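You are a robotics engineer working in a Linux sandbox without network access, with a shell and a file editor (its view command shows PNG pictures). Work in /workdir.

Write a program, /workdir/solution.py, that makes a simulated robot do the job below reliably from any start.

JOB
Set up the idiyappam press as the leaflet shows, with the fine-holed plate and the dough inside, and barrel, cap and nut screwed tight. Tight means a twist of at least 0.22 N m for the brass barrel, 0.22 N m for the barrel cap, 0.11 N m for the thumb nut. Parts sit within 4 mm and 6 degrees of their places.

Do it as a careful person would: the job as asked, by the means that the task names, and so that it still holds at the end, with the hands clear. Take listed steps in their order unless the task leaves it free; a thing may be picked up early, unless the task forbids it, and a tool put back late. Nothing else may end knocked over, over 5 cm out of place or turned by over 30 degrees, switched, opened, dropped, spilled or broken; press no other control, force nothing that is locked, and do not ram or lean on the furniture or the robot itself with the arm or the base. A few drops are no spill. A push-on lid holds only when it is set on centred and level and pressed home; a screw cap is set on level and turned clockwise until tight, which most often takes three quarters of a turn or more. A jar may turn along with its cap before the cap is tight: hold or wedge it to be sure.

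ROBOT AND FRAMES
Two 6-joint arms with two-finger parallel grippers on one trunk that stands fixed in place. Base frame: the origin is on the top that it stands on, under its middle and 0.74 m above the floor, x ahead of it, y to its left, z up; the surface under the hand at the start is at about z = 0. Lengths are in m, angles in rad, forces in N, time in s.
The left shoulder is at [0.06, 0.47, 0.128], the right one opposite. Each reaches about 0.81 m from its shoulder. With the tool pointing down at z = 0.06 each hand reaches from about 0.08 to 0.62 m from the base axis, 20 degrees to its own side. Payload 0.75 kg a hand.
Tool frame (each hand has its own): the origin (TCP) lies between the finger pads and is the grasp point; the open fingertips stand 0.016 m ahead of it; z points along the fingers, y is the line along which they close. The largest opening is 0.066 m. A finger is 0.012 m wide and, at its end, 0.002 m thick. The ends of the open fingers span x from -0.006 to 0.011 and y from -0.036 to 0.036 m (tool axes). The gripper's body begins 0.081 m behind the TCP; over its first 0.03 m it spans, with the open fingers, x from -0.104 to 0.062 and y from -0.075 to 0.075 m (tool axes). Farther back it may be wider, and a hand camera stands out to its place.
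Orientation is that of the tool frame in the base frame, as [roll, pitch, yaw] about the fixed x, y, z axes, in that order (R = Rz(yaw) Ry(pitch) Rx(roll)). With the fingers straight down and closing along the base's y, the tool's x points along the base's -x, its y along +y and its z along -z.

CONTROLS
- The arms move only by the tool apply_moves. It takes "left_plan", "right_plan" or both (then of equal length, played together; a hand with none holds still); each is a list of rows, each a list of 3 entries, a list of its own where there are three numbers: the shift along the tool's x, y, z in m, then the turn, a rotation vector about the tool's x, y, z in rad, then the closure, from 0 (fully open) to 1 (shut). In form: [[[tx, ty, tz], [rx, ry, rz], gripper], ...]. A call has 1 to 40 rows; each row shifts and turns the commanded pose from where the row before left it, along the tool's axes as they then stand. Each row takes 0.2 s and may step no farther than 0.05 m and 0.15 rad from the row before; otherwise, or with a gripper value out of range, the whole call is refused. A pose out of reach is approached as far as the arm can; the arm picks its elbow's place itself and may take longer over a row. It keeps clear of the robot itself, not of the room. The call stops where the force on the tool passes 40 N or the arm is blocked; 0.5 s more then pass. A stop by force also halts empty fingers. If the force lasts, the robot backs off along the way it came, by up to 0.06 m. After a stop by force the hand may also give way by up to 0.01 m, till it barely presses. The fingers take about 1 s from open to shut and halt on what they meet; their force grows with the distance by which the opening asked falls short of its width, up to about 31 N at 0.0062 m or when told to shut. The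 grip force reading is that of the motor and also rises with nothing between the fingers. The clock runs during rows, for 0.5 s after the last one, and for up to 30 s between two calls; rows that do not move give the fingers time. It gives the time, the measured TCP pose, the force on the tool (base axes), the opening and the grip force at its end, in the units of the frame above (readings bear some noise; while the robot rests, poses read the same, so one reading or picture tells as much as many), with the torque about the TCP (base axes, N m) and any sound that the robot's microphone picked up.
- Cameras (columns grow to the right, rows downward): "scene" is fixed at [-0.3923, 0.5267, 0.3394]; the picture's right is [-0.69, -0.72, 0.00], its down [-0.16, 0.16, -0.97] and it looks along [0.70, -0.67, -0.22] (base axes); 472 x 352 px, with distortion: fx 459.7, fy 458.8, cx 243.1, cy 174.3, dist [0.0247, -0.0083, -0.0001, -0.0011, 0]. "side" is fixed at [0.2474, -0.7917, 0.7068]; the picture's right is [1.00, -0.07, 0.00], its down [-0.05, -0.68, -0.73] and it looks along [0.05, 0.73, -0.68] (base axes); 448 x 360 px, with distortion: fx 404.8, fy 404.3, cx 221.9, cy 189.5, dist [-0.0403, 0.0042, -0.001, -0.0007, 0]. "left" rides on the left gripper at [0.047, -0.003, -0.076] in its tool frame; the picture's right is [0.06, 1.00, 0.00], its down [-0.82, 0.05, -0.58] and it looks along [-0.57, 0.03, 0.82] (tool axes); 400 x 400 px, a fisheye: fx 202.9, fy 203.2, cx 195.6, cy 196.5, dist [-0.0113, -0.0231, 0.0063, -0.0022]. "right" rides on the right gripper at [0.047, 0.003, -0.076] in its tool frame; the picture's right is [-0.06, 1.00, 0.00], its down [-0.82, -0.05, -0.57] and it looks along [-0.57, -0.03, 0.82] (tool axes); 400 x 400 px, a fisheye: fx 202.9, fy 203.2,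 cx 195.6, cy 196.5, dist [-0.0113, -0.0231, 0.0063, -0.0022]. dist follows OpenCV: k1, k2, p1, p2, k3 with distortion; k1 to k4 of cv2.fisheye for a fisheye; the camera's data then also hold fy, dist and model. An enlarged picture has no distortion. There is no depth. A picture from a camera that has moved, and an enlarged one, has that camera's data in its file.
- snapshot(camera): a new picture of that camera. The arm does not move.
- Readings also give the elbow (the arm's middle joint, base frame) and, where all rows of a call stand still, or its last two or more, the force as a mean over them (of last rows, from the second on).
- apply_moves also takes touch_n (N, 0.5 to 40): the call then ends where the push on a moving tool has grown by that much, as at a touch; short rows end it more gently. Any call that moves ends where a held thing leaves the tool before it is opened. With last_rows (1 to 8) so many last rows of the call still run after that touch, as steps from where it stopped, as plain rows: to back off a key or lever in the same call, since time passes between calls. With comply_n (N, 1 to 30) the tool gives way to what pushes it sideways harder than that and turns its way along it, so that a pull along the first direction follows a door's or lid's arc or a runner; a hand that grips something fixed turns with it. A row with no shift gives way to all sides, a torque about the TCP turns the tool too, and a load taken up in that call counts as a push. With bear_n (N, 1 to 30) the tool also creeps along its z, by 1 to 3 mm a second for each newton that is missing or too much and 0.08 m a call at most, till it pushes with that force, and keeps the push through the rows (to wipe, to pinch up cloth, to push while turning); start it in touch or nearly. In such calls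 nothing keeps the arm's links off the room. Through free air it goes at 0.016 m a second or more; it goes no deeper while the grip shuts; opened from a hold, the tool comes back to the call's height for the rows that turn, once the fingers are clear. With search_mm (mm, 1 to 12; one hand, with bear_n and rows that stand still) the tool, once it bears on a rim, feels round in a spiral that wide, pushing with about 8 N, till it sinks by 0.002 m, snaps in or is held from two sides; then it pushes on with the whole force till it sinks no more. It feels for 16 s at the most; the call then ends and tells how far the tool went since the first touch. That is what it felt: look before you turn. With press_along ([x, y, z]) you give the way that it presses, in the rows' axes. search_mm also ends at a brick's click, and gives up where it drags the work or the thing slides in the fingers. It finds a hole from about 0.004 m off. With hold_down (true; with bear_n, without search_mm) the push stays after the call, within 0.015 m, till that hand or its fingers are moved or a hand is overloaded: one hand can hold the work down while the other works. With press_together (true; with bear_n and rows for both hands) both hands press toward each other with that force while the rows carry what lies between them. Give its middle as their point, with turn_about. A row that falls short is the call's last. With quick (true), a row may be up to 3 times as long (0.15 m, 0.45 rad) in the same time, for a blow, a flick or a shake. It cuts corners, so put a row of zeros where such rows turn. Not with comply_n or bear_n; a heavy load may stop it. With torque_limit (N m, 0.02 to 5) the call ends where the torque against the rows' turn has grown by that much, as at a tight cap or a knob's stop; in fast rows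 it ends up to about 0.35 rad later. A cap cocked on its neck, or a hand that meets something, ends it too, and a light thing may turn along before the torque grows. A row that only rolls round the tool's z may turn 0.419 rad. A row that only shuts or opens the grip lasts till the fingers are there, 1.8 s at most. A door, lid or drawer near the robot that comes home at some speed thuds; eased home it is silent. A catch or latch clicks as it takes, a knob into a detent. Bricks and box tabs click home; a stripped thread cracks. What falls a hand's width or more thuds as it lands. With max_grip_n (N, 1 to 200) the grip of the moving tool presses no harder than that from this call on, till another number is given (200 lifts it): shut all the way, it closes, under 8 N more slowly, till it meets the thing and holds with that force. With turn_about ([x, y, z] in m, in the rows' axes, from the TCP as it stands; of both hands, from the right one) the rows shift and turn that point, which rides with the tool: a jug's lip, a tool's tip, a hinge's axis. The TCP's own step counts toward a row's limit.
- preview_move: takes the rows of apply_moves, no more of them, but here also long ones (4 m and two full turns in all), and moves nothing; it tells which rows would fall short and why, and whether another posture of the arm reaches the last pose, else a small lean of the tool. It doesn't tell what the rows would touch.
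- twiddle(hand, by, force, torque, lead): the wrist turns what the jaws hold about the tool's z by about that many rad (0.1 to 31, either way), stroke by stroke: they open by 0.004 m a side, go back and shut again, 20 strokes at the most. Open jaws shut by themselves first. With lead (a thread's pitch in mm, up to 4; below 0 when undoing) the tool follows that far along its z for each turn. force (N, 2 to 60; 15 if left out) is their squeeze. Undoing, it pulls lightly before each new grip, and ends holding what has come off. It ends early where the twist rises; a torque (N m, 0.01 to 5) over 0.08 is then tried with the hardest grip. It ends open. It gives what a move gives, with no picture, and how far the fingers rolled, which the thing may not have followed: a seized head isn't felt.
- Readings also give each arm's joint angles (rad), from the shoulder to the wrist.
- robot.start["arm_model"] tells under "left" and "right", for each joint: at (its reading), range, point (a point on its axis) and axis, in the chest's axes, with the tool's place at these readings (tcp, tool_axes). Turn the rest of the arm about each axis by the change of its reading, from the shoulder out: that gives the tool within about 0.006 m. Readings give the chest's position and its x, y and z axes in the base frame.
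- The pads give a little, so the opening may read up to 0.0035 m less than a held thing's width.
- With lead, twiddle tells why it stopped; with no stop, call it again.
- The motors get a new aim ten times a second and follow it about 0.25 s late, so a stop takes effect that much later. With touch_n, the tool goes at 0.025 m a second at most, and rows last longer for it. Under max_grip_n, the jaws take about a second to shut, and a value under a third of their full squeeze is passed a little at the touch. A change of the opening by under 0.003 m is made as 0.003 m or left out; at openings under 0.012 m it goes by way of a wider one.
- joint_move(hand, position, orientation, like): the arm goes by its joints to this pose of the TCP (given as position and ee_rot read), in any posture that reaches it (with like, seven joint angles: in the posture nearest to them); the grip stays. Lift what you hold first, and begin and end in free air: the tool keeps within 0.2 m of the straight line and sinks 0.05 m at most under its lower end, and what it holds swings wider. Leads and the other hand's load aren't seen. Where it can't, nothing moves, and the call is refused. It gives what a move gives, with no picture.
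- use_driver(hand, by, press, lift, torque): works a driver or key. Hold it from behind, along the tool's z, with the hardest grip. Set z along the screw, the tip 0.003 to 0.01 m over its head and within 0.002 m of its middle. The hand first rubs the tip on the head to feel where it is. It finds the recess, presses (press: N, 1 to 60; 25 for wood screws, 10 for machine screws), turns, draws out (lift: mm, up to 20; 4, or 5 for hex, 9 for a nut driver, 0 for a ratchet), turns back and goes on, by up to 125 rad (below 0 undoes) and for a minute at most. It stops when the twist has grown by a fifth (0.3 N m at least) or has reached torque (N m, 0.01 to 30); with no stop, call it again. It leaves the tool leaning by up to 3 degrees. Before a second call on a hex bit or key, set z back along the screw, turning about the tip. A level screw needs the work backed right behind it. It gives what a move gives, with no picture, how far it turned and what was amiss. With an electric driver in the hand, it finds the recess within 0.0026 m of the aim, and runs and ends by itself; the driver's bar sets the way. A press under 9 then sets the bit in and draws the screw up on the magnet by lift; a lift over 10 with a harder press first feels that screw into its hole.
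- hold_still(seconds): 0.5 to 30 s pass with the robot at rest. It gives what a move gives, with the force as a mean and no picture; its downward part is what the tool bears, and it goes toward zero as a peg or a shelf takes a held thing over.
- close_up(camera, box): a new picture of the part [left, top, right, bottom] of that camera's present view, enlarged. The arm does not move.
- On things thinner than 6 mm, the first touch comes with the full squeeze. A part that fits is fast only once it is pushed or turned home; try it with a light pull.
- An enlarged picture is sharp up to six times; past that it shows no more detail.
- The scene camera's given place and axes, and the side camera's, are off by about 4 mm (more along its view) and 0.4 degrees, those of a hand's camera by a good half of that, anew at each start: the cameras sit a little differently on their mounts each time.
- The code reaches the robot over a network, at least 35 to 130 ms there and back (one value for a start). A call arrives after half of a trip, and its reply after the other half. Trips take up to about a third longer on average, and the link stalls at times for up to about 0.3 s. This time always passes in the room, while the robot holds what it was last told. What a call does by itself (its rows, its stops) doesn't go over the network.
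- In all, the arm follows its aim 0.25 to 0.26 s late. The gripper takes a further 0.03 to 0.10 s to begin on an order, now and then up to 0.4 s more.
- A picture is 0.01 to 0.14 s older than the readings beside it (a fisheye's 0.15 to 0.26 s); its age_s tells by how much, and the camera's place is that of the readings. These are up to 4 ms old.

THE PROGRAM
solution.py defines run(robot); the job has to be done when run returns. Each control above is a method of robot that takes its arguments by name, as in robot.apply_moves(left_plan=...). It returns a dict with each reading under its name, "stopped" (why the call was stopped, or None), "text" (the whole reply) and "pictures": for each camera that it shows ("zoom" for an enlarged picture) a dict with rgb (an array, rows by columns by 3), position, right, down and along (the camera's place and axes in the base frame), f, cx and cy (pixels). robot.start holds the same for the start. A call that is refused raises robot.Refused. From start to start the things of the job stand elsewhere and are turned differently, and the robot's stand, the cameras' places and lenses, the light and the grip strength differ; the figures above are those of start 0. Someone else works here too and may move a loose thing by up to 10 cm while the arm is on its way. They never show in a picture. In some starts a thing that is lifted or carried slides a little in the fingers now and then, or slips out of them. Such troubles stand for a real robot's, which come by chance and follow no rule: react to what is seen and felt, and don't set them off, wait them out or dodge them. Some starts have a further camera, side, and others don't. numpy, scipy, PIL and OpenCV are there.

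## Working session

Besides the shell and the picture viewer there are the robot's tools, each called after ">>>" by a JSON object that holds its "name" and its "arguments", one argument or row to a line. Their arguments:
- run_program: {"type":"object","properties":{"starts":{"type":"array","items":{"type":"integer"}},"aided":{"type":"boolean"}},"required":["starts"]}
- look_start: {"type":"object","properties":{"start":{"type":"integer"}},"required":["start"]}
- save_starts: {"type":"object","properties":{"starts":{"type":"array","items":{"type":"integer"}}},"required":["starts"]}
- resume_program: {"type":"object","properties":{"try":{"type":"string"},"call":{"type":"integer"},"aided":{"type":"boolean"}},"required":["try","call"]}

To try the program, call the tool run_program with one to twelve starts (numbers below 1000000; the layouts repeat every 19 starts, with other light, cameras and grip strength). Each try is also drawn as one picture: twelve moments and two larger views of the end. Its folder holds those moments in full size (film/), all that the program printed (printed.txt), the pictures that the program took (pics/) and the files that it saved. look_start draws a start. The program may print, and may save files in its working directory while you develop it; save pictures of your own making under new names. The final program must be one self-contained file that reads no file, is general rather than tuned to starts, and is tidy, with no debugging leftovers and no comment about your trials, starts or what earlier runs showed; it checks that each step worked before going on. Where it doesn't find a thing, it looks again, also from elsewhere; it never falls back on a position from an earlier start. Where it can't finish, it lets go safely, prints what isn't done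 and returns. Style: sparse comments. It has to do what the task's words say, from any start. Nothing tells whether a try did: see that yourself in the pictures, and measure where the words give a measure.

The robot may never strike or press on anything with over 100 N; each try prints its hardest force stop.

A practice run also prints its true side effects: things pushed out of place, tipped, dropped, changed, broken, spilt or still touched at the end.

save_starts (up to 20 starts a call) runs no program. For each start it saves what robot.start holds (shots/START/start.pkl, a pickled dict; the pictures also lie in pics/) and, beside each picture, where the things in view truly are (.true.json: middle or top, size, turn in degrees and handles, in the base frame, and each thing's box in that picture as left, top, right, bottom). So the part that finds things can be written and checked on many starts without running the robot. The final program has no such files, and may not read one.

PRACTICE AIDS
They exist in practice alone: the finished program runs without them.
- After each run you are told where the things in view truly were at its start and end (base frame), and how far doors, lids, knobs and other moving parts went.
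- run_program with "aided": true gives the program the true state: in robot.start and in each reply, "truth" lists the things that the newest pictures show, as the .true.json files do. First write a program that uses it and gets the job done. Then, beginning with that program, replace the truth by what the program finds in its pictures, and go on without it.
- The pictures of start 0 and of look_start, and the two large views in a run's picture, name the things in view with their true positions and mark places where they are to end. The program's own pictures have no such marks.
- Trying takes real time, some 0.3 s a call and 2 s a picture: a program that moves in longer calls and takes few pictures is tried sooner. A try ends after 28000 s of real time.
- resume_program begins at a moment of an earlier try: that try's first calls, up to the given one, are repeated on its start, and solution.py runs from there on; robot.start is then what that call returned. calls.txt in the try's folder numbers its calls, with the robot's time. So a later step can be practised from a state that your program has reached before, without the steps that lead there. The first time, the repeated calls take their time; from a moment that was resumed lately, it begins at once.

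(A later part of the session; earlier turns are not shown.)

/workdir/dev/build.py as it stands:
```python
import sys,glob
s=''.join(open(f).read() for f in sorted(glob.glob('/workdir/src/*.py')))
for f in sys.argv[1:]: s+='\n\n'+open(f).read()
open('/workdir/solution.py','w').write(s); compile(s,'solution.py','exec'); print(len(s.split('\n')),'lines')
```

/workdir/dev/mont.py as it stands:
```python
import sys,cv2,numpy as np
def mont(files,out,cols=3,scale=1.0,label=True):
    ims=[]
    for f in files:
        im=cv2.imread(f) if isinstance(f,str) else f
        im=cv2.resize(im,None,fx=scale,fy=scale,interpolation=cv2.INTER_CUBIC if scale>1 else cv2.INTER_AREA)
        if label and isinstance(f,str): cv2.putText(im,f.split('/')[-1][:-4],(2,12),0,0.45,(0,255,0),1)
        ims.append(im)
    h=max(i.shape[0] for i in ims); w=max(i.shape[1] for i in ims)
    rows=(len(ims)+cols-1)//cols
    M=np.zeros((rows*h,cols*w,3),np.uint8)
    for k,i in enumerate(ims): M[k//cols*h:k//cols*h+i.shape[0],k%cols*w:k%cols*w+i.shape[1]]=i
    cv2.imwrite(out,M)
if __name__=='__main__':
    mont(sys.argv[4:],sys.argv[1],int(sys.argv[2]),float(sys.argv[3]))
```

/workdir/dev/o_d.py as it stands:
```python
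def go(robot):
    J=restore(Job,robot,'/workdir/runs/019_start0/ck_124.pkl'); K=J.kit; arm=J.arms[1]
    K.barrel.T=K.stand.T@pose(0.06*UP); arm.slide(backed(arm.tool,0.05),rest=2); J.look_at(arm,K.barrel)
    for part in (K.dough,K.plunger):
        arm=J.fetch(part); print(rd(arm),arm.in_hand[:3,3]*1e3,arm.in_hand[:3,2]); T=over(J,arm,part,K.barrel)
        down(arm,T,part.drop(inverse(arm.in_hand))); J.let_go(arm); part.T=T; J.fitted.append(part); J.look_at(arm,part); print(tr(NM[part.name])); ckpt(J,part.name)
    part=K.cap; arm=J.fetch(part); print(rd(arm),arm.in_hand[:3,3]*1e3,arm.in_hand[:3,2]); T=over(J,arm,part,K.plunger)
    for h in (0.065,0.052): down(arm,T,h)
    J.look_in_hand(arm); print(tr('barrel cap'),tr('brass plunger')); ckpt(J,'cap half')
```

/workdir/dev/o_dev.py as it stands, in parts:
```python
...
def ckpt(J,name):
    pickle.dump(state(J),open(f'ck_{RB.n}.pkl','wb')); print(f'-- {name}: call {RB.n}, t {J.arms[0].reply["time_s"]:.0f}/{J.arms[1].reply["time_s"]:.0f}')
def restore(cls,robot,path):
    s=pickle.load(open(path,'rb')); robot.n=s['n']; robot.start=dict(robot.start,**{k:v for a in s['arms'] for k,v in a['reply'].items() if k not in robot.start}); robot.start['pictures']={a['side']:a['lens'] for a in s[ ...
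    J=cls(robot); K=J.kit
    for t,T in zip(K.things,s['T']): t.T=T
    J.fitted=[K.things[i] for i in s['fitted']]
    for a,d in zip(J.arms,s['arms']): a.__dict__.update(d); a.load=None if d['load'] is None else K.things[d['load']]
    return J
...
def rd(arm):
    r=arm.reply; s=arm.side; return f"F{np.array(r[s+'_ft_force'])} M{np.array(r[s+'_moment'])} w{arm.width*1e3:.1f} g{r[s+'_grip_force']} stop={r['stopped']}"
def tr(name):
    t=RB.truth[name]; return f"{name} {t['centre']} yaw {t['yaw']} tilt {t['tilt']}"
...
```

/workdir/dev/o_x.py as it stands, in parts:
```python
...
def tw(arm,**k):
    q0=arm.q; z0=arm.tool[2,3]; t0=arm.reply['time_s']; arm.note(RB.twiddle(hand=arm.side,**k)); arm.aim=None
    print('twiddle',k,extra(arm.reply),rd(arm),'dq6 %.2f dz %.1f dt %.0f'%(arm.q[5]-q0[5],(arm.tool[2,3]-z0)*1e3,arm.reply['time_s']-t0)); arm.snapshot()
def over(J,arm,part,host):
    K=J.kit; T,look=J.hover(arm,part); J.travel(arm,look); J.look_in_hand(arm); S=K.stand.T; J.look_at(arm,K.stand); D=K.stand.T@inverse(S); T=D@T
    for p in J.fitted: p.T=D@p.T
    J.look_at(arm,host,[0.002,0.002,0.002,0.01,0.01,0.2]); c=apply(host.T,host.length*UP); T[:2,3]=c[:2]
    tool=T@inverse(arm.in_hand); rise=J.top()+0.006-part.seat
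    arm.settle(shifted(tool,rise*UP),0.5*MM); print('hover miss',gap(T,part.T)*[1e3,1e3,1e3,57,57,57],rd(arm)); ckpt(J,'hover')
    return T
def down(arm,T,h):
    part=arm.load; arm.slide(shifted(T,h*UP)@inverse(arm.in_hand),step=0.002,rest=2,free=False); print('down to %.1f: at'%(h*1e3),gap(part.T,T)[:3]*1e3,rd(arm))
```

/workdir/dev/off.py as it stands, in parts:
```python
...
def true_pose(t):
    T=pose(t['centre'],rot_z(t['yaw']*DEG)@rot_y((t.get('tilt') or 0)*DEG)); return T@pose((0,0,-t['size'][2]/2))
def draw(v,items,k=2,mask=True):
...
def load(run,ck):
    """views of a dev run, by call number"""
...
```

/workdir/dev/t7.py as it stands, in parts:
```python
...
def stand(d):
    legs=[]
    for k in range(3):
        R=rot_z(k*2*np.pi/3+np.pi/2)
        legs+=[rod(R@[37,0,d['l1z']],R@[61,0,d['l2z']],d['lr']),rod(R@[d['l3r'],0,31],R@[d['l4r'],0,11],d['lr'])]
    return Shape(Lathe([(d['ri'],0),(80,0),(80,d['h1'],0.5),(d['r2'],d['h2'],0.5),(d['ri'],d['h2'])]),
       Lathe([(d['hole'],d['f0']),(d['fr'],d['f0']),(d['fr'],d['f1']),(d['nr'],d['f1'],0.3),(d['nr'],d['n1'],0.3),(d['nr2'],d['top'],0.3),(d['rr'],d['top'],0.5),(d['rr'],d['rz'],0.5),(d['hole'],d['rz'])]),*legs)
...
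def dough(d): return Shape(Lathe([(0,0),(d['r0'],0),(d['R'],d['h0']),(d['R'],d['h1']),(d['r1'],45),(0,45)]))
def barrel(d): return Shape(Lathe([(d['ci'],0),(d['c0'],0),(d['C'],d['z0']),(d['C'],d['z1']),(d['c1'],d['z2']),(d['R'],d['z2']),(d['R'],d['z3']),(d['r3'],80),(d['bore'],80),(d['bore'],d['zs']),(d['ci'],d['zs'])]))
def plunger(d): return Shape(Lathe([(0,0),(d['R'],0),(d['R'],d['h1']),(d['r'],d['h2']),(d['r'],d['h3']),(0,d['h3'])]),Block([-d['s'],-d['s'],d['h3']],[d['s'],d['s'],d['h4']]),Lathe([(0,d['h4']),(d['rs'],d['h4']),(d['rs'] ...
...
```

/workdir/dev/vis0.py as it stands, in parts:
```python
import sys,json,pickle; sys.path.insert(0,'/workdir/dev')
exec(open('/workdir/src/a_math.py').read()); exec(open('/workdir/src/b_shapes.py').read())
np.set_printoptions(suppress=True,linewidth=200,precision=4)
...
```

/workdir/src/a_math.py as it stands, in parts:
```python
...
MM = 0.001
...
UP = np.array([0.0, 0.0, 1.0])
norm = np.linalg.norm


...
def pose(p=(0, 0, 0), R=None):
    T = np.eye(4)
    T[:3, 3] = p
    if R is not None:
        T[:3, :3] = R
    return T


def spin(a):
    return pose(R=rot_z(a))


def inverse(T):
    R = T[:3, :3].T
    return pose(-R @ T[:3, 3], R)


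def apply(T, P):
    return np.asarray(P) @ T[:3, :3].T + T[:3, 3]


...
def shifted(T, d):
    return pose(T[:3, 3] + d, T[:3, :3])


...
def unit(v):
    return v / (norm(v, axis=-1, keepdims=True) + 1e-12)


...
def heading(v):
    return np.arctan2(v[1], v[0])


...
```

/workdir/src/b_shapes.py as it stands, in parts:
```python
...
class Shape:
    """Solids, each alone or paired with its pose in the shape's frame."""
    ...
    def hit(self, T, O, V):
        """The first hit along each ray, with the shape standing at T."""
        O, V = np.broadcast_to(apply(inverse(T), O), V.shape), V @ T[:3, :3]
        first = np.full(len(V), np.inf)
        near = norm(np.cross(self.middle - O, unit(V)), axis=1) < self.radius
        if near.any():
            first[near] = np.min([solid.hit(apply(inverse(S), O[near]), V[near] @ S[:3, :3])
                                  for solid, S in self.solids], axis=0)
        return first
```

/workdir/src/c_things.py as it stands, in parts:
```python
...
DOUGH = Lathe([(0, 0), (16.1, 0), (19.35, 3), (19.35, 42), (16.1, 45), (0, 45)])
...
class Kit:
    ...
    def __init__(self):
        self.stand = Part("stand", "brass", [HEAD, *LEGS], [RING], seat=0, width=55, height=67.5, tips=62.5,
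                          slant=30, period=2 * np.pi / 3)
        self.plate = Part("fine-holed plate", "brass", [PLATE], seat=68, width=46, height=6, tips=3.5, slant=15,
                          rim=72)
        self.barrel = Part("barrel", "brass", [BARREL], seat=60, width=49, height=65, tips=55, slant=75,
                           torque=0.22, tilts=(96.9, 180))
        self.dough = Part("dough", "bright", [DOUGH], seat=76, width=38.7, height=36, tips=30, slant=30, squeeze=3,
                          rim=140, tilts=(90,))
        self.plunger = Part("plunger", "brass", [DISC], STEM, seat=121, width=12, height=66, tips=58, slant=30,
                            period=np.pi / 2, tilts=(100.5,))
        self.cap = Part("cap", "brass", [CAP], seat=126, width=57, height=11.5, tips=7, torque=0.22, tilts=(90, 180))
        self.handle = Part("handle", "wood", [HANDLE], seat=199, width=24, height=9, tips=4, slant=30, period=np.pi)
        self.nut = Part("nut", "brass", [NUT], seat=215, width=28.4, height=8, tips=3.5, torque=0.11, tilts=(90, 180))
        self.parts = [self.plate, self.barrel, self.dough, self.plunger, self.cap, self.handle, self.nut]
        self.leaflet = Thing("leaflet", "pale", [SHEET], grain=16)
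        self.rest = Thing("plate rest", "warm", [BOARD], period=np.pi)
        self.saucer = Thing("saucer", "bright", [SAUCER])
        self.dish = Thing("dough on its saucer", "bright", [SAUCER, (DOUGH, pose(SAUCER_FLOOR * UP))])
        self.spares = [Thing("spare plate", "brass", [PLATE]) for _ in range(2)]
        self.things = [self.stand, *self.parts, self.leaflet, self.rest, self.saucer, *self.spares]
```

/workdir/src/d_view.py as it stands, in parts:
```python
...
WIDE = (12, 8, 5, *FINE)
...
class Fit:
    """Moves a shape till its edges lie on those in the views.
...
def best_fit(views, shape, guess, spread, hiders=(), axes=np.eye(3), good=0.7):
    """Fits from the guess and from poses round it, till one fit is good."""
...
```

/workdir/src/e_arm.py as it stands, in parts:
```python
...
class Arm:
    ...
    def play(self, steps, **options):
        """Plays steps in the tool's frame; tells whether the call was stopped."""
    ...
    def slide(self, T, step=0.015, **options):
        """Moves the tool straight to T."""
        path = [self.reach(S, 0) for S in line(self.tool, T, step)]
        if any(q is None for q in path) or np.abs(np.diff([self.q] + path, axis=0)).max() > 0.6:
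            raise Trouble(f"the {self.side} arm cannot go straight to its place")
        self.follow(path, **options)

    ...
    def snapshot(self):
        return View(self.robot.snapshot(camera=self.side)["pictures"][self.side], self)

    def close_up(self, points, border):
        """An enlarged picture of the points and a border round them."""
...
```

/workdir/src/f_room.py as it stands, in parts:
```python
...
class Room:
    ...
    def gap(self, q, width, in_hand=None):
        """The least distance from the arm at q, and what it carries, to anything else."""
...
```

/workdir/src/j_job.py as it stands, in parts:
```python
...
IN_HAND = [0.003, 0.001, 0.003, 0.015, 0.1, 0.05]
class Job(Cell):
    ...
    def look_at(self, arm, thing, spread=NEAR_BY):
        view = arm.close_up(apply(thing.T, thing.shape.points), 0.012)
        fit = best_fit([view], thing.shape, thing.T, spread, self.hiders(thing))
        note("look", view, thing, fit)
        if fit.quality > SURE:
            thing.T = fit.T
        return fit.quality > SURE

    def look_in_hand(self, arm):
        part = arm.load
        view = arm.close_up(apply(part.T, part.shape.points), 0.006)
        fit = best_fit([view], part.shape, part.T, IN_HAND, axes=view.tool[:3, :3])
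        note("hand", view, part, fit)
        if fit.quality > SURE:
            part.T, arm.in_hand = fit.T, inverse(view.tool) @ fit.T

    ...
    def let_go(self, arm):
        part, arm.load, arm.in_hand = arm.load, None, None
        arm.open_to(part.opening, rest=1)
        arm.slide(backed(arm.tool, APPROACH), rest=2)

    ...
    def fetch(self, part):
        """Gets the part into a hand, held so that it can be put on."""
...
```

View /tmp/m.png

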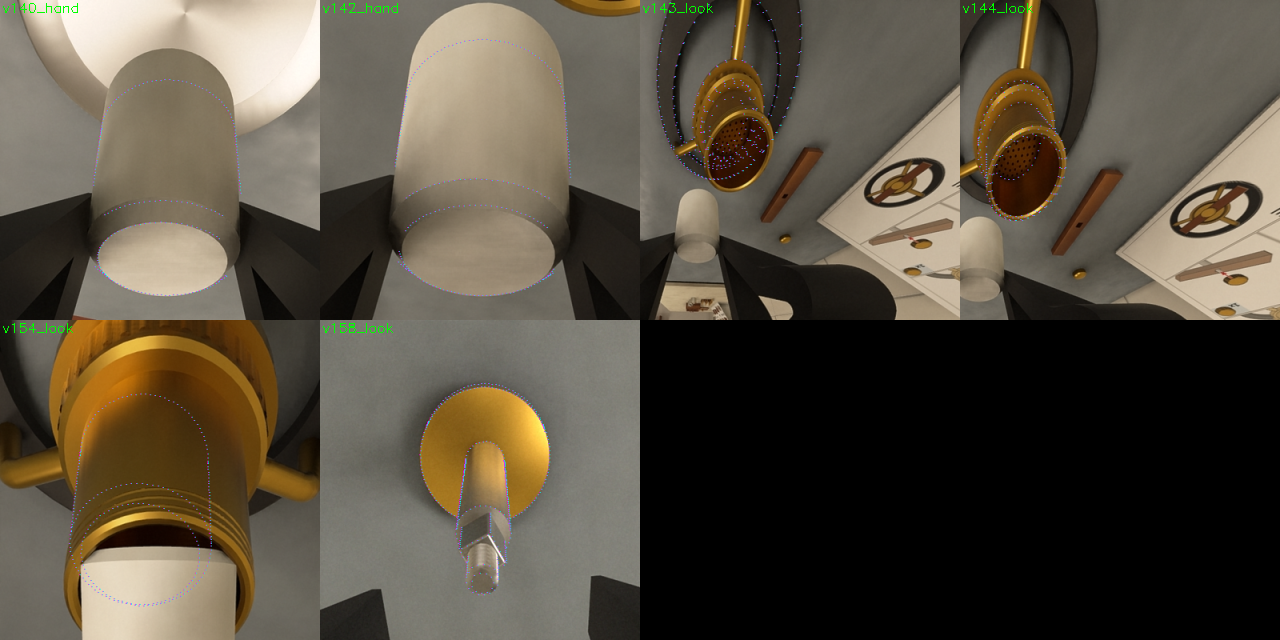

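```bash
cd /workdir; cat > dev/t30.py <<'E'
from off import *
V,K,A,log=load('022_start0','022_start0/ck_150.pkl')
ims=[]
for c in (137,140,142):
    r=[r for n,k,r in log if r['call']==c][0]
    t=[t for t in r['truth'] if t['name']=='dough roll'][0]; print(t)
    T=shifted(true_pose(t),np.array([1.8,0.5,-1.3])*MM)
    v=V[c]; ims.append(draw(v,[(K.dough.shape,T)],k=1))
    f=Fit([v],K.dough.shape,T,[0.003,0.001,0.003,0.015,0.1,0.05],axes=v.tool[:3,:3]); print(f.quality,gap(f.T,T)*1e3)
    ims.append(draw(v,[(K.dough.shape,f.T)],k=1))
for i,im in enumerate(ims): cv2.imwrite(f'/tmp/a{i}.png',im)
E
cd dev; python3 t30.py && python3 mont.py /tmp/m.png 3 1.2 /tmp/a0.png /tmp/a2.png /tmp/a4.png /tmp/a1.png /tmp/a3.png /tmp/a5.png
```

```text
{'name': 'dough roll', 'centre': [0.211, 0.283, 0.027], 'size': [0.039, 0.039, 0.045], 'yaw': -58.0, 'tilt': 0, 'foot_top_z': [0.004, 0.049]}
0.8280317893983971 [-0.4  -0.11 -0.04 -2.05  3.31 -0.76]
{'name': 'dough roll', 'centre': [0.209, 0.286, 0.067], 'size': [0.039, 0.039, 0.045], 'yaw': -58.0, 'tilt': 0, 'foot_top_z': [0.044, 0.089]}
0.2534056554112617 [-0.73  0.58 -0.01 23.99  7.46 30.71]
{'name': 'dough roll', 'centre': [0.261, -0.11, 0.182], 'size': [0.039, 0.039, 0.045], 'yaw': 10.0, 'tilt': 4, 'foot_top_z': [0.157, 0.206]}
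0.27090157555010635 [  0.24   0.4    1.16 -21.15  50.43  65.66]
```

View /tmp/m.png

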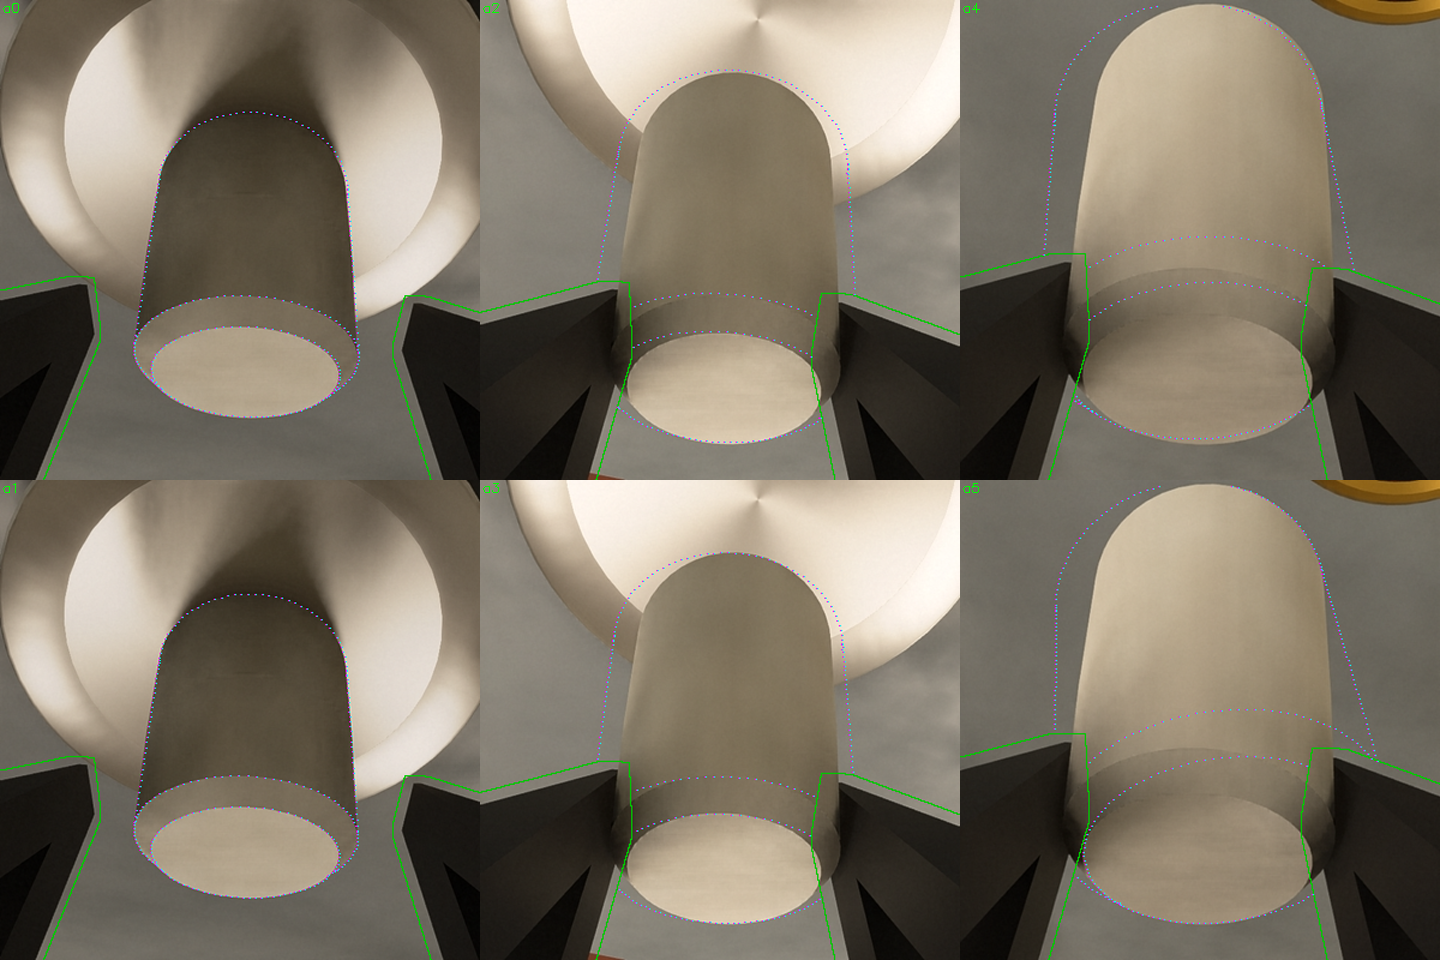

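```bash
cd /workdir; python3 - <<'E'
p='src/a_math.py'; s=open(p).read()
s=s.replace('''def inverse(T):
    R = T[:3, :3].T
    return pose(-R @ T[:3, 3], R)


''','')
s=s.replace("norm = np.linalg.norm\n","norm, inverse = np.linalg.norm, np.linalg.inv\n")
open(p,'w').write(s)
p='src/b_shapes.py'; s=open(p).read()
s=s.replace("V[near] @ S[:3, :3])","V[near] @ inverse(S)[:3, :3].T)")
open(p,'w').write(s)
E
cat > dev/t30.py <<'E'
from off import *
V,K,A,log=load('022_start0','022_start0/ck_150.pkl')
for c in (140,142):
    r=[r for n,k,r in log if r['call']==c][0]
    t=[t for t in r['truth'] if t['name']=='dough roll'][0]
    T=shifted(true_pose(t),np.array([1.8,0.5,-1.3])*MM); v=V[c]
    y=v.tool[:3,1]; z=T[:3,2]; y=unit(y-z*(y@z)); T=pose(T[:3,3],np.c_[np.cross(y,z),y,z])
    res=[]
    for sx in (0.97,1,1.03,1.06,1.09):
      for sy in (0.8,0.83,0.86,0.89):
        for sz in (1,1.03,1.06):
            S=Shape((DOUGH,pose((0,0,0.0225*(1-sz)),np.diag([sx,sy,sz]))))
            f=Fit([v],S,T,[0.003,0.001,0.003,0.015,0.1,0.05],axes=v.tool[:3,:3],blurs=WIDE[2:]); res.append((round(f.quality,3),sx,sy,sz,(gap(f.T,T)*[1e3,1e3,1e3,57,57,57]).round(1).tolist()))
    print(v.width); [print(x) for x in sorted(res)[::-1][:8]]
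E
cd dev; python3 t30.py
```

```text
0.0321
(np.float64(0.799), 1.03, 0.89, 1.06, [-3.6, -1.9, -3.0, 0.1, 0.7, 0.6])
(np.float64(0.797), 1.06, 0.89, 1.03, [-3.2, -1.7, -2.4, 0.4, -0.0, 0.7])
(np.float64(0.795), 1.03, 0.86, 1, [-1.0, -0.7, -0.4, 0.4, -0.0, 0.6])
(np.float64(0.791), 1, 0.86, 1.03, [-1.4, -0.9, -1.0, 0.1, 0.7, 0.6])
(np.float64(0.789), 0.97, 0.86, 1.03, [-0.8, -0.6, -0.6, 0.0, 1.1, 0.6])
(np.float64(0.777), 1.09, 0.89, 1, [-2.8, -1.5, -1.8, 0.8, -0.8, 0.8])
(np.float64(0.775), 1.09, 0.89, 1.03, [-3.7, -2.0, -2.8, 0.5, -0.4, 0.6])
(np.float64(0.77), 1, 0.86, 1, [-0.4, -0.5, -0.1, 0.3, 0.3, 0.8])
0.0321
(np.float64(0.763), 1.03, 0.89, 1.06, [3.2, -1.6, -2.3, 4.2, -4.5, 0.0])
(np.float64(0.754), 0.97, 0.86, 1.03, [3.1, 1.2, 0.3, 3.8, -4.4, 0.0])
(np.float64(0.747), 1, 0.86, 1.03, [3.1, 0.6, -0.1, 4.2, -4.5, -0.1])
(np.float64(0.731), 1, 0.89, 1.06, [3.2, -1.1, -1.9, 3.8, -4.4, 0.1])
(np.float64(0.726), 0.97, 0.86, 1.06, [3.1, 0.3, -0.7, 3.3, -4.5, -0.7])
(np.float64(0.715), 0.97, 0.83, 1, [3.0, 2.9, 2.1, 4.1, -4.5, -0.2])
(np.float64(0.71), 1.06, 0.89, 1.06, [3.2, -2.2, -2.7, 4.6, -4.5, -0.2])
(np.float64(0.631), 0.97, 0.86, 1, [3.1, 1.3, 1.0, 3.8, -4.4, -0.0])
```

```bash
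cd /workdir; python3 - <<'E'
p='src/j_job.py'; s=open(p).read()
s=s.replace('''        part = arm.load
        view = arm.close_up(apply(part.T, part.shape.points), 0.006)
        fit = best_fit([view], part.shape, part.T, IN_HAND, axes=view.tool[:3, :3])
''','''        part, shape = arm.load, arm.load.shape
        if part is self.kit.dough:
            part.T = part.T @ spin(heading(arm.tool[:3, 1] @ part.T[:3, :3]) - np.pi / 2)
            shape = Shape((DOUGH, np.diag([1, min((arm.width + MM) / part.width, 1), 1, 1])))
        view = arm.close_up(apply(part.T, shape.points), 0.006)
        fit = best_fit([view], shape, part.T, IN_HAND, axes=view.tool[:3, :3])
''')
open(p,'w').write(s)
E
python3 dev/build.py dev/o_dev.py dev/o_x.py dev/o_d.py
```

```text
1407 lines
```

>>> {"name": "resume_program", "arguments": {
  "try": "019_start0",
  "call": 124,
  "aided": true
}}

```text
start 0: the program ran to its end; ended at 429 s after 77 calls; force stops 0; side effects: press cap is still touched; picture: runs/023_start0/film.png
truly, at the start (base frame, m): press stand middle [0.288, -0.08, 0.036], turned -119.0 degrees; fine-holed plate middle [0.416, 0.177, 0.026], turned -92.0 degrees; dough roll middle [0.211, 0.283, 0.027], turned -58.0 degrees; brass plunger middle [0.253, -0.29, 0.053], turned 158.0 degrees; cross handle middle [0.437, -0.178, 0.008], turned -89.0 degrees; brass barrel middle [0.24, 0.124, 0.029], turned 37.0 degrees; barrel cap middle [0.287, -0.397, 0.012], turned 59.0 degrees; thumb nut middle [0.536, -0.312, 0.01], turned -102.0 degrees; slotted plate middle [0.413, 0.097, 0.026], turned -62.0 degrees; plate rest middle [0.416, 0.177, 0.011], turned -92.0 degrees; star plate middle [0.418, 0.257, 0.026], turned -92.0 degrees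; leaflet middle [0.645, -0.022, 0.133], turned -84.0 degrees; steel saucer middle [0.211, 0.283, 0.006], turned -58.0 degrees
truly, at the end (base frame, m): press stand middle [0.288, -0.081, 0.036], turned -119.0 degrees; dough roll middle [0.287, -0.08, 0.099], turned 13.0 degrees; brass plunger middle [0.288, -0.081, 0.173], turned -89.0 degrees; cross handle middle [0.437, -0.178, 0.008], turned -89.0 degrees; brass barrel middle [0.288, -0.081, 0.1], turned -119.0 degrees; barrel cap middle [0.288, -0.081, 0.19], turned 132.0 degrees; thumb nut middle [0.536, -0.312, 0.01], turned -102.0 degrees; slotted plate middle [0.413, 0.097, 0.026], turned -62.0 degrees; steel saucer middle [0.211, 0.283, 0.006], turned -58.0 degrees; plate rest middle [0.416, 0.177, 0.011], turned -92.0 degrees; star plate middle [0.418, 0.257, 0.026], turned -92.0 degrees; leaflet middle [0.645, -0.022, 0.133], turned -84.0 degrees; steel canister middle [0.69, 0.52, 0.068], turned -76.0 degrees
.8] err [ 2.8 -0.9 -1.7] #154
dough roll [0.287, -0.08, 0.099] yaw 13.0 tilt 0
-- dough: call 154, t 368/332
hop plunger right tilt 0 None
 look plunger q0.74 d [-0.7  0.   0.1  0.4  0.1 -6.5] err [ 1.6 -0.8 -0.4] #158
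 look plunger q0.74 d [ 0.2  0.1 -0.   0.1 -0.   6.1] err [ 1.8 -0.8 -0.4] #160
 grip miss [ 0.1 -0.1 -0.1 -0.1  0.   0. ]
 look plunger q0.75 d [-0.1  0.  -0.   0.   0.  -4.6] err [ 1.7 -0.8 -0.5] #163
 hand plunger q0.79 d [ 0.1 -0.1 -0.3  0.1 -0.1  0.3] err [ 2.1 -1.4 -0.3] #166
F[ 0.6 -0.3 -5.4] M[ 0.15 -0.13 -0.01] w11.1 g31.1 stop=None [ 2.56 -0.13 73.17] [ 0.  0. -1.]
 hand plunger q0.79 d [-0.   0.  -0.1 -0.  -0.1  0.9] err [ 3.6 -0.9  0.7] #168
 look stand q0.76 d [-0.5 -0.5 -0.4  0.5  0.1  0.3] err [ 1.7 -0.3  0.6] #169
 look barrel q0.72 d [-0.3 -0.3  1.  -0.   0.1  0. ] err [ 2.  -0.7  0.5] #170
hover miss [ -0.29   0.06 -24.87  -0.01   0.01   0.24] F[-3.8 -5.7 -4.8] M[ 0.14 -0.11  0.  ] w11.1 g30.8 stop=None
-- hover: call 172, t 372/392
down to 0.0: at [ 0.1  -0.14  0.96] F[ 3.9  7.2 -0.6] M[-0.14  0.1  -0.04] w11.1 g31.2 stop=None
 look plunger q0.79 d [-0.2 -0.5  0.1  0.   0.  -3.6] err [ 2.4 -1.4  0.7] #176
brass plunger [0.288, -0.081, 0.173] yaw -89.0 tilt 0
-- plunger: call 176, t 372/399
hop cap right tilt 0 None
 look cap q0.75 d [-0.3 -0.5 -0.5  0.1  0.3 -0.1] err [ 1.9 -0.9 -0.6] #179
 look cap q0.78 d [ 0.2 -0.3  0.1 -0.2  0.1  0.3] err [ 2.2 -1.2 -0.5] #181
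 grip miss [ 0.2 -0.1  0.7  0.2  0.  -0. ]
 look cap q0.78 d [ 0.   0.3 -0.2  0.1 -0.  -0.4] err [ 2.2 -0.9 -0.7] #185
 hand cap q0.77 d [ 0.2 -0.  -0.1  0.1 -0.1 -0. ] err [ 2.2 -1.3 -0.4] #188
F[ 0.7  0.6 -4.7] M[ 0.04 -0.21 -0.01] w55.6 g31.4 stop=None [ 0.27 -0.14 22.55] [ 0. -0. -1.]
 hand cap q0.81 d [-0.1  0.   0.1  0.1  0.1  0. ] err [ 3.7 -1.2  0.4] #190
 look stand q0.74 d [-0.4 -0.1 -0.5 -0.  -0.   0. ] err [ 1.3 -0.4  0.1] #191
 look plunger q0.77 d [ 0.4  0.3  0.3  0.1 -0.   0.2] err [ 2.4 -1.2  0.6] #192
hover miss [   0.27   -0.11 -106.67   -0.17   -0.19    0.08] F[-1.8 -2.2 -3.6] M[ 0.05 -0.06 -0.02] w55.6 g30.3 stop=None
-- hover: call 198, t 372/422
down to 65.0: at [-0.79 -0.47 64.34] F[3.8 7.2 0.7] M[-0.13  0.14  0.01] w55.6 g30.7 stop=None
down to 52.0: at [-0.07  0.65 52.64] F[3.1 6.8 0.7] M[-0.11  0.13 -0.01] w55.6 g30.7 stop=None
 hand cap q0.72 d [ 0.   0.  -0.  -0.  -0.1  0. ] err [ 2.9 -0.6  0.2] #201
barrel cap [0.288, -0.081, 0.19] yaw 132.0 tilt 0 brass plunger [0.288, -0.081, 0.173] yaw -89.0 tilt 0
-- cap half: call 201, t 372/429
```

```bash
cd /workdir; head -22 runs/023_start0/printed.txt
```

```text
 look barrel q0.73 d [ 0.  -1.3 -0.3  0.6  0.3 -0.9] err [ 2.2 -0.6  0.3] #127
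hop dough left tilt 30 None
 look dough q0.81 d [-0.6  0.6 -1.4 -0.   0.1  0.1] err [ 1.5  0.7 -1.4] #131
 look dough q0.81 d [-0.1 -0.1  0.1 -0.1  0.1  0.1] err [ 1.5  0.7 -1.4] #133
 grip miss [-0.2  0.5 -0.5 -0.3 -0.1 -0.2]
 look dough q0.82 d [ 0.2  0.1  0.4  0.1 -0.   0. ] err [ 1.7  0.7 -1. ] #137
 hand dough q0.78 d [-0.3 -0.2 -0.2  0.5  0.2 -0.8] err [ 1.1 -0.4 -0.4] #140
F[ 0.2 -0.5 -4. ] M[-0.08 -0.11  0.05] w31.9 g4.4 stop=None [21.01  0.25 41.18] [-0.5   0.   -0.87]
 hand dough q0.78 d [ 0.   0.3  0.   0.   0.  -0.9] err [3.3 0.3 0.5] #142
 look stand q0.72 d [ 0.2 -0.5 -0.1 -0.1  0.4 -0.9] err [2.2 0.5 1. ] #143
 look barrel q0.75 d [ 0.   1.4 -0.2 -0.6 -0.4  2. ] err [ 2.7  0.9 -0. ] #144
hover miss [ -0.69  -0.61 -69.77   0.     0.06  -0.1 ] F[ 0.5 -0.5 -2.7] M[ 0.13  0.01 -0.03] w31.9 g4.8 stop=None
-- hover: call 150, t 360/332
down to 37.7: at [-0.41 -0.05 40.25] F[ 0.3 -0.2  1.7] M[ 0.16  0.01 -0.05] w31.9 g4.0 stop=None
 look dough q0.85 d [-1.  -0.2 -1.8  1.5  0.  -3.8] err [ 2.8 -0.9 -1.7] #154
dough roll [0.287, -0.08, 0.099] yaw 13.0 tilt 0
-- dough: call 154, t 368/332
hop plunger right tilt 0 None
 look plunger q0.74 d [-0.7  0.   0.1  0.4  0.1 -6.5] err [ 1.6 -0.8 -0.4] #158
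 look plunger q0.74 d [ 0.2  0.1 -0.   0.1 -0.   6.1] err [ 1.8 -0.8 -0.4] #160
 grip miss [ 0.1 -0.1 -0.1 -0.1  0.   0. ]
 look plunger q0.75 d [-0.1  0.  -0.   0.   0.  -4.6] err [ 1.7 -0.8 -0.5] #163
```

```bash
cd /workdir; cat > dev/o_e.py <<'E'
def go(robot):
    J=restore(Job,robot,'/workdir/runs/023_start0/ck_201.pkl'); K=J.kit; arm=J.arms[1]; part=K.cap
    T=pose(np.r_[K.barrel.T[:2,3]*0.5+K.plunger.T[:2,3]*0.5,0.126],part.T[:3,:3])
    for h in (0.02,0.012,0.008,0.005,0.002): down(arm,T,h)
    J.look_in_hand(arm); print(tr('barrel cap'),tr('brass plunger')); ckpt(J,'cap on')
    arm.load=arm.in_hand=None
    for i in range(4):
        tw(arm,by=6.28,force=25,torque=0.35,lead=3); print(tr('barrel cap'),tr('brass plunger'),tr('press stand'))
        if 'rose' in str(arm.reply['stopped']): break
    J.fitted.append(part); part.T=T; arm.closure=0; ckpt(J,'cap screwed')
E
python3 dev/build.py dev/o_dev.py dev/o_x.py dev/o_e.py
```

```text
1408 lines
```

>>> {"name": "resume_program", "arguments": {
  "try": "023_start0",
  "call": 201,
  "aided": true
}}

```text
start 0: the program ran to its end; ended at 518 s after 12 calls; force stops 0; side effects: none; picture: runs/024_start0/film.png
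truly, at the start (base frame, m): press stand middle [0.288, -0.08, 0.036], turned -119.0 degrees; fine-holed plate middle [0.416, 0.177, 0.026], turned -92.0 degrees; dough roll middle [0.211, 0.283, 0.027], turned -58.0 degrees; brass plunger middle [0.253, -0.29, 0.053], turned 158.0 degrees; cross handle middle [0.437, -0.178, 0.008], turned -89.0 degrees; brass barrel middle [0.24, 0.124, 0.029], turned 37.0 degrees; barrel cap middle [0.287, -0.397, 0.012], turned 59.0 degrees; thumb nut middle [0.536, -0.312, 0.01], turned -102.0 degrees; slotted plate middle [0.413, 0.097, 0.026], turned -62.0 degrees; plate rest middle [0.416, 0.177, 0.011], turned -92.0 degrees; star plate middle [0.418, 0.257, 0.026], turned -92.0 degrees; leaflet middle [0.645, -0.022, 0.133], turned -84.0 degrees; steel saucer middle [0.211, 0.283, 0.006], turned -58.0 degrees
truly, at the end (base frame, m): press stand middle [0.288, -0.081, 0.036], turned -119.0 degrees; dough roll middle [0.287, -0.081, 0.099], turned 12.0 degrees; brass plunger middle [0.288, -0.081, 0.173], turned -89.0 degrees; cross handle middle [0.437, -0.178, 0.008], turned -89.0 degrees; brass barrel middle [0.288, -0.081, 0.1], turned -120.0 degrees; barrel cap middle [0.288, -0.081, 0.14], turned -49.0 degrees; thumb nut middle [0.536, -0.312, 0.01], turned -102.0 degrees; slotted plate middle [0.413, 0.097, 0.026], turned -62.0 degrees; plate rest middle [0.416, 0.177, 0.011], turned -92.0 degrees; steel saucer middle [0.211, 0.283, 0.006], turned -58.0 degrees; star plate middle [0.418, 0.257, 0.026], turned -92.0 degrees; leaflet middle [0.645, -0.022, 0.133], turned -84.0 degrees; steel canister middle [0.69, 0.52, 0.068], turned -76.0 degrees
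down to 20.0: at [ 0.68  0.34 21.1 ] F[-0.2 -1.  -0.9] M[ 0.03 -0.1  -0.02] w55.6 g31.4 stop=None
down to 12.0: at [ 0.42  0.39 12.09] F[0.1 0.2 1.4] M[-0.08  0.1   0.04] w55.6 g31.1 stop=None
down to 8.0: at [ 0.64  0.38 10.19] F[1.5 1.8 9. ] M[-0.38  0.23  0.02] w55.6 g31.1 stop=None
down to 5.0: at [ 0.71  0.48 10.01] F[ 0.   0.7 14. ] M[-0.35  0.17 -0.03] w55.6 g31.2 stop=None
down to 2.0: at [0.64 0.48 9.82] F[-0.2 -1.4 15.1] M[-0.48  0.1   0.01] w55.6 g30.6 stop=None
 hand cap q0.65 d [ 0.  -0.2  0.2 -0.8  0.2  0. ] err [ 2.3 -0.4  0.1] #207
barrel cap [0.288, -0.081, 0.148] yaw 132.0 tilt 0 brass plunger [0.288, -0.081, 0.173] yaw -89.0 tilt 0
-- cap on: call 207, t 372/441
twiddle {'by': 6.28, 'force': 25, 'torque': 0.35, 'lead': 3} fingers rolled: 6.283 | strokes: 3 F[-1.3 -2.1  0. ] M[ 0.11 -0.08 -0.01] w65.7 g0.0 stop=None dq6 3.11 dz 0.5 dt 27
barrel cap [0.288, -0.081, 0.145] yaw 134.0 tilt 0 brass plunger [0.288, -0.081, 0.173] yaw -89.0 tilt 0 press stand [0.288, -0.081, 0.036] yaw -119.0 tilt 0
twiddle {'by': 6.28, 'force': 25, 'torque': 0.35, 'lead': 3} fingers rolled: 6.283 | strokes: 3 F[-0.9 -0.7 -1.1] M[ 0.17 -0.04  0.02] w65.7 g0.0 stop=None dq6 -0.03 dz -3.2 dt 26
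barrel cap [0.288, -0.081, 0.142] yaw 136.0 tilt 0 brass plunger [0.288, -0.081, 0.173] yaw -89.0 tilt 0 press stand [0.288, -0.081, 0.036] yaw -119.0 tilt 0
twiddle {'by': 6.28, 'force': 25, 'torque': 0.35, 'lead': 3} fingers rolled: 3.142 | strokes: 3 | stopped: the twist at the wrist rose to the torque asked for F[-0.4 -3.7 -1.1] M[ 0.15 -0.05  0.  ] w65.9 g0.1 stop=the twist at the wrist rose to the torque asked for dq6 -0.98 dz -1.7 dt 23
barrel cap [0.288, -0.081, 0.14] yaw -49.0 tilt 0 brass plunger [0.288, -0.081, 0.173] yaw -89.0 tilt 0 press stand [0.288, -0.081, 0.036] yaw -119.0 tilt 0
-- cap screwed: call 213, t 372/517
```

```bash
cd /workdir; ls pics start0/pics; cat start0/pics/000_scene.json | head -c 600; echo; ls shots/0/pics; python3 -c "
import json
d=json.load(open('shots/0/pics/000_scene.true.json')); print([k for k in d]); 
for k in d:
    if k!='things': print(k,d[k])
for t in d['things']: print(t)
"
```

```text
pics:

start0/pics:
000_left.json
000_left.png
000_right.json
000_right.png
000_scene.json
000_scene.png
000_side.json
000_side.png
{"position": [-0.3923, 0.5267, 0.3394], "right": [-0.6911, -0.7228, 0.0], "down": [-0.1624, 0.1553, -0.9744], "along": [0.7043, -0.6734, -0.2248], "f": 459.7, "cx": 243.1, "cy": 174.3, "fy": 458.8, "dist": [0.0247, -0.0083, -0.0001, -0.0011, 0], "model": "radial", "age_s": 0.033}
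000_left.json
000_left.png
000_left.true.json
000_right.json
000_right.png
000_right.true.json
000_scene.json
000_scene.png
000_scene.true.json
000_side.json
000_side.png
000_side.true.json
['time_s', 'things']
time_s 0.0
{'name': 'press stand', 'centre': [0.288, -0.08, 0.036], 'size': [0.16, 0.16, 0.072], 'yaw': -119.0, 'tilt': 0, 'foot_top_z': [0.0, 0.072], 'box': [191, 200, 268, 250]}
{'name': 'fine-holed plate', 'centre': [0.416, 0.177, 0.026], 'size': [0.046, 0.046, 0.008], 'yaw': -92.0, 'tilt': 0, 'foot_top_z': [0.022, 0.03], 'box': [70, 232, 96, 245]}
{'name': 'dough roll', 'centre': [0.211, 0.283, 0.027], 'size': [0.039, 0.039, 0.045], 'yaw': -58.0, 'tilt': 0, 'foot_top_z': [0.004, 0.049], 'box': [59, 275, 90, 314]}
{'name': 'brass plunger', 'centre': [0.253, -0.29, 0.053], 'size': [0.041, 0.041, 0.105], 'yaw': 158.0, 'tilt': 0, 'foot_top_z': [0.0, 0.105], 'box': [297, 174, 313, 220]}
{'name': 'cross handle', 'centre': [0.437, -0.178, 0.008], 'size': [0.14, 0.024, 0.016], 'yaw': -89.0, 'tilt': 0, 'foot_top_z': [0.0, 0.016], 'box': [193, 198, 241, 217]}
{'name': 'brass barrel', 'centre': [0.24, 0.124, 0.029], 'size': [0.063, 0.063, 0.08], 'yaw': 37.0, 'tilt': 97, 'foot_top_z': [-0.007, 0.065], 'box': [130, 236, 187, 275]}
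{'name': 'barrel cap', 'centre': [0.287, -0.397, 0.012], 'size': [0.057, 0.057, 0.024], 'yaw': 59.0, 'tilt': 0, 'foot_top_z': [0.0, 0.024], 'box': [310, 195, 320, 208]}
{'name': 'thumb nut', 'centre': [0.536, -0.312, 0.01], 'size': [0.028, 0.028, 0.019], 'yaw': -102.0, 'tilt': 0, 'foot_top_z': [0.0, 0.019], 'box': [227, 186, 237, 195]}
{'name': 'slotted plate', 'centre': [0.413, 0.097, 0.026], 'size': [0.046, 0.046, 0.008], 'yaw': -62.0, 'tilt': 0, 'foot_top_z': [0.022, 0.03], 'box': [110, 223, 134, 235]}
{'name': 'plate rest', 'centre': [0.416, 0.177, 0.011], 'size': [0.235, 0.06, 0.022], 'yaw': -92.0, 'tilt': 0, 'foot_top_z': [0.0, 0.022], 'box': [12, 231, 146, 274]}
{'name': 'star plate', 'centre': [0.418, 0.257, 0.026], 'size': [0.046, 0.046, 0.008], 'yaw': -92.0, 'tilt': 0, 'foot_top_z': [0.022, 0.03], 'box': [25, 243, 53, 256]}
{'name': 'leaflet', 'centre': [0.645, -0.022, 0.133], 'size': [0.42, 0.193, 0.265], 'yaw': -84.0, 'tilt': 0, 'foot_top_z': [0.0, 0.265], 'box': [18, 97, 205, 236]}
{'name': 'steel saucer', 'centre': [0.211, 0.283, 0.006], 'size': [0.096, 0.094, 0.011], 'yaw': -58.0, 'tilt': 0, 'foot_top_z': [0.0, 0.011], 'box': [39, 289, 111, 324]}
```

View /workdir/start0/pics/000_side.png

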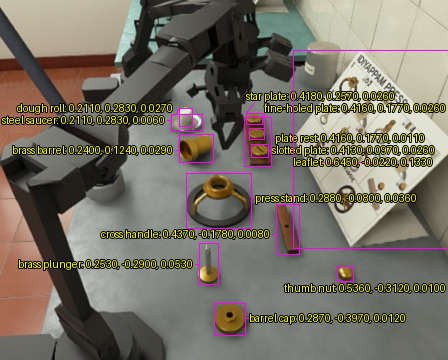

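```bash
cd /workdir; for r in 002 003 004; do ls runs/${r}_start0/pics/*.png | tr '\n' ' '; echo; done; python3 dev/mont.py /tmp/m.png 6 0.5 $(ls runs/002_start0/pics/*zoom.png | head -24)
```

```text
runs/002_start0/pics/000_left.png runs/002_start0/pics/000_right.png runs/002_start0/pics/000_scene.png runs/002_start0/pics/000_side.png runs/002_start0/pics/001_zoom.png runs/002_start0/pics/002_zoom.png runs/002_start0/pics/003_zoom.png runs/002_start0/pics/004_zoom.png runs/002_start0/pics/005_zoom.png runs/002_start0/pics/006_zoom.png runs/002_start0/pics/007_zoom.png runs/002_start0/pics/008_zoom.png 
runs/003_start0/pics/000_left.png runs/003_start0/pics/000_right.png runs/003_start0/pics/000_scene.png runs/003_start0/pics/000_side.png runs/003_start0/pics/002_zoom.png runs/003_start0/pics/003_zoom.png runs/003_start0/pics/004_zoom.png runs/003_start0/pics/005_zoom.png runs/003_start0/pics/006_zoom.png runs/003_start0/pics/007_zoom.png runs/003_start0/pics/008_zoom.png runs/003_start0/pics/009_zoom.png runs/003_start0/pics/010_zoom.png runs/003_start0/pics/011_zoom.png runs/003_start0/pics/012_zoom.png runs/003_start0/pics/013_zoom.png runs/003_start0/pics/014_zoom.png runs/003_start0/pics/015_zoom.png runs/003_start0/pics/016_zoom.png runs/003_start0/pics/017_zoom.png runs/003_start0/pics/018_zoom.png runs/003_start0/pics/019_zoom.png 
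runs/004_start0/pics/000_left.png runs/004_start0/pics/000_right.png runs/004_start0/pics/000_scene.png runs/004_start0/pics/000_side.png runs/004_start0/pics/071_right.png runs/004_start0/pics/072_zoom.png runs/004_start0/pics/073_zoom.png runs/004_start0/pics/074_zoom.png runs/004_start0/pics/075_zoom.png runs/004_start0/pics/076_zoom.png runs/004_start0/pics/077_zoom.png runs/004_start0/pics/078_zoom.png runs/004_start0/pics/079_zoom.png runs/004_start0/pics/080_zoom.png runs/004_start0/pics/081_zoom.png runs/004_start0/pics/082_zoom.png 
```

```bash
cd /workdir; python3 dev/mont.py /tmp/m.png 6 0.6 runs/003_start0/pics/*zoom.png
```

```text
(no output)
```

View /tmp/m.png

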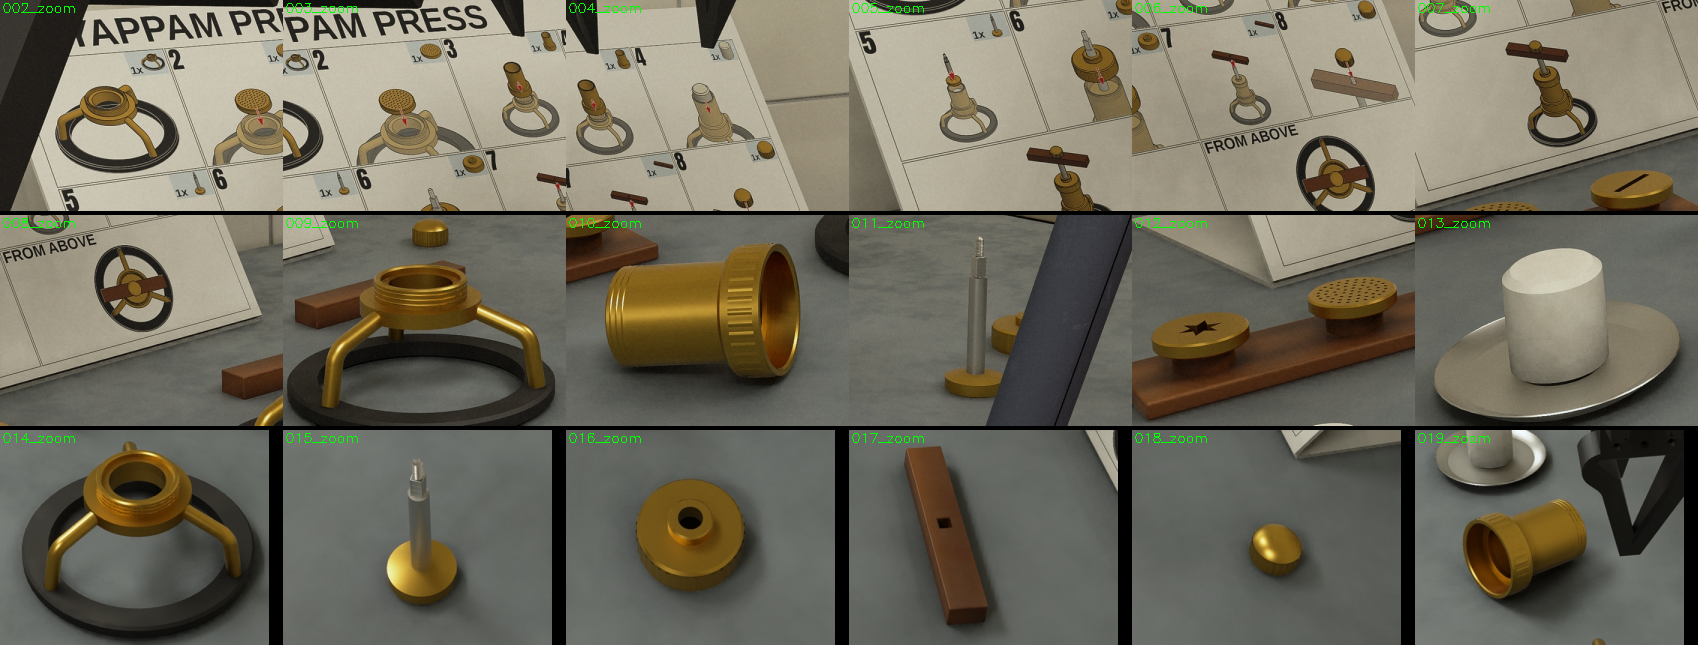

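```bash
cd /workdir; sed -i 's/seat=126, width=57/seat=128, width=57/' src/c_things.py; cat > dev/o_e.py <<'E'
def go(robot):
    J=restore(Job,robot,'/workdir/runs/024_start0/ck_213.pkl'); K=J.kit; arm=J.arms[1]
    K.cap.T=K.stand.T@pose(0.128*UP); arm.slide(shifted(arm.tool,0.03*UP),rest=2); J.look_at(arm,K.cap); J.look_at(arm,K.plunger)
    part=K.handle; arm=J.fetch(part); print(rd(arm),arm.in_hand[:3,3]*1e3,arm.in_hand[:3,2]); T=over(J,arm,part,K.plunger)
    J.look_in_hand(arm)
    for h in (0.02,0.012,0.006,0.001,-0.002): down(arm,T,h)
    J.look_in_hand(arm); print(tr('cross handle'),tr('brass plunger')); ckpt(J,'handle on')
    arm.play([spin(0.1)]*4+[np.eye(4)]*2); print(rd(arm)); arm.snapshot(); print(tr('cross handle'),tr('brass plunger'),tr('barrel cap'))
    J.let_go(arm); J.fitted.append(part); J.look_at(arm,part); print(tr('cross handle')); ckpt(J,'handle')
E
python3 dev/build.py dev/o_dev.py dev/o_x.py dev/o_e.py
```

```text
1407 lines
```

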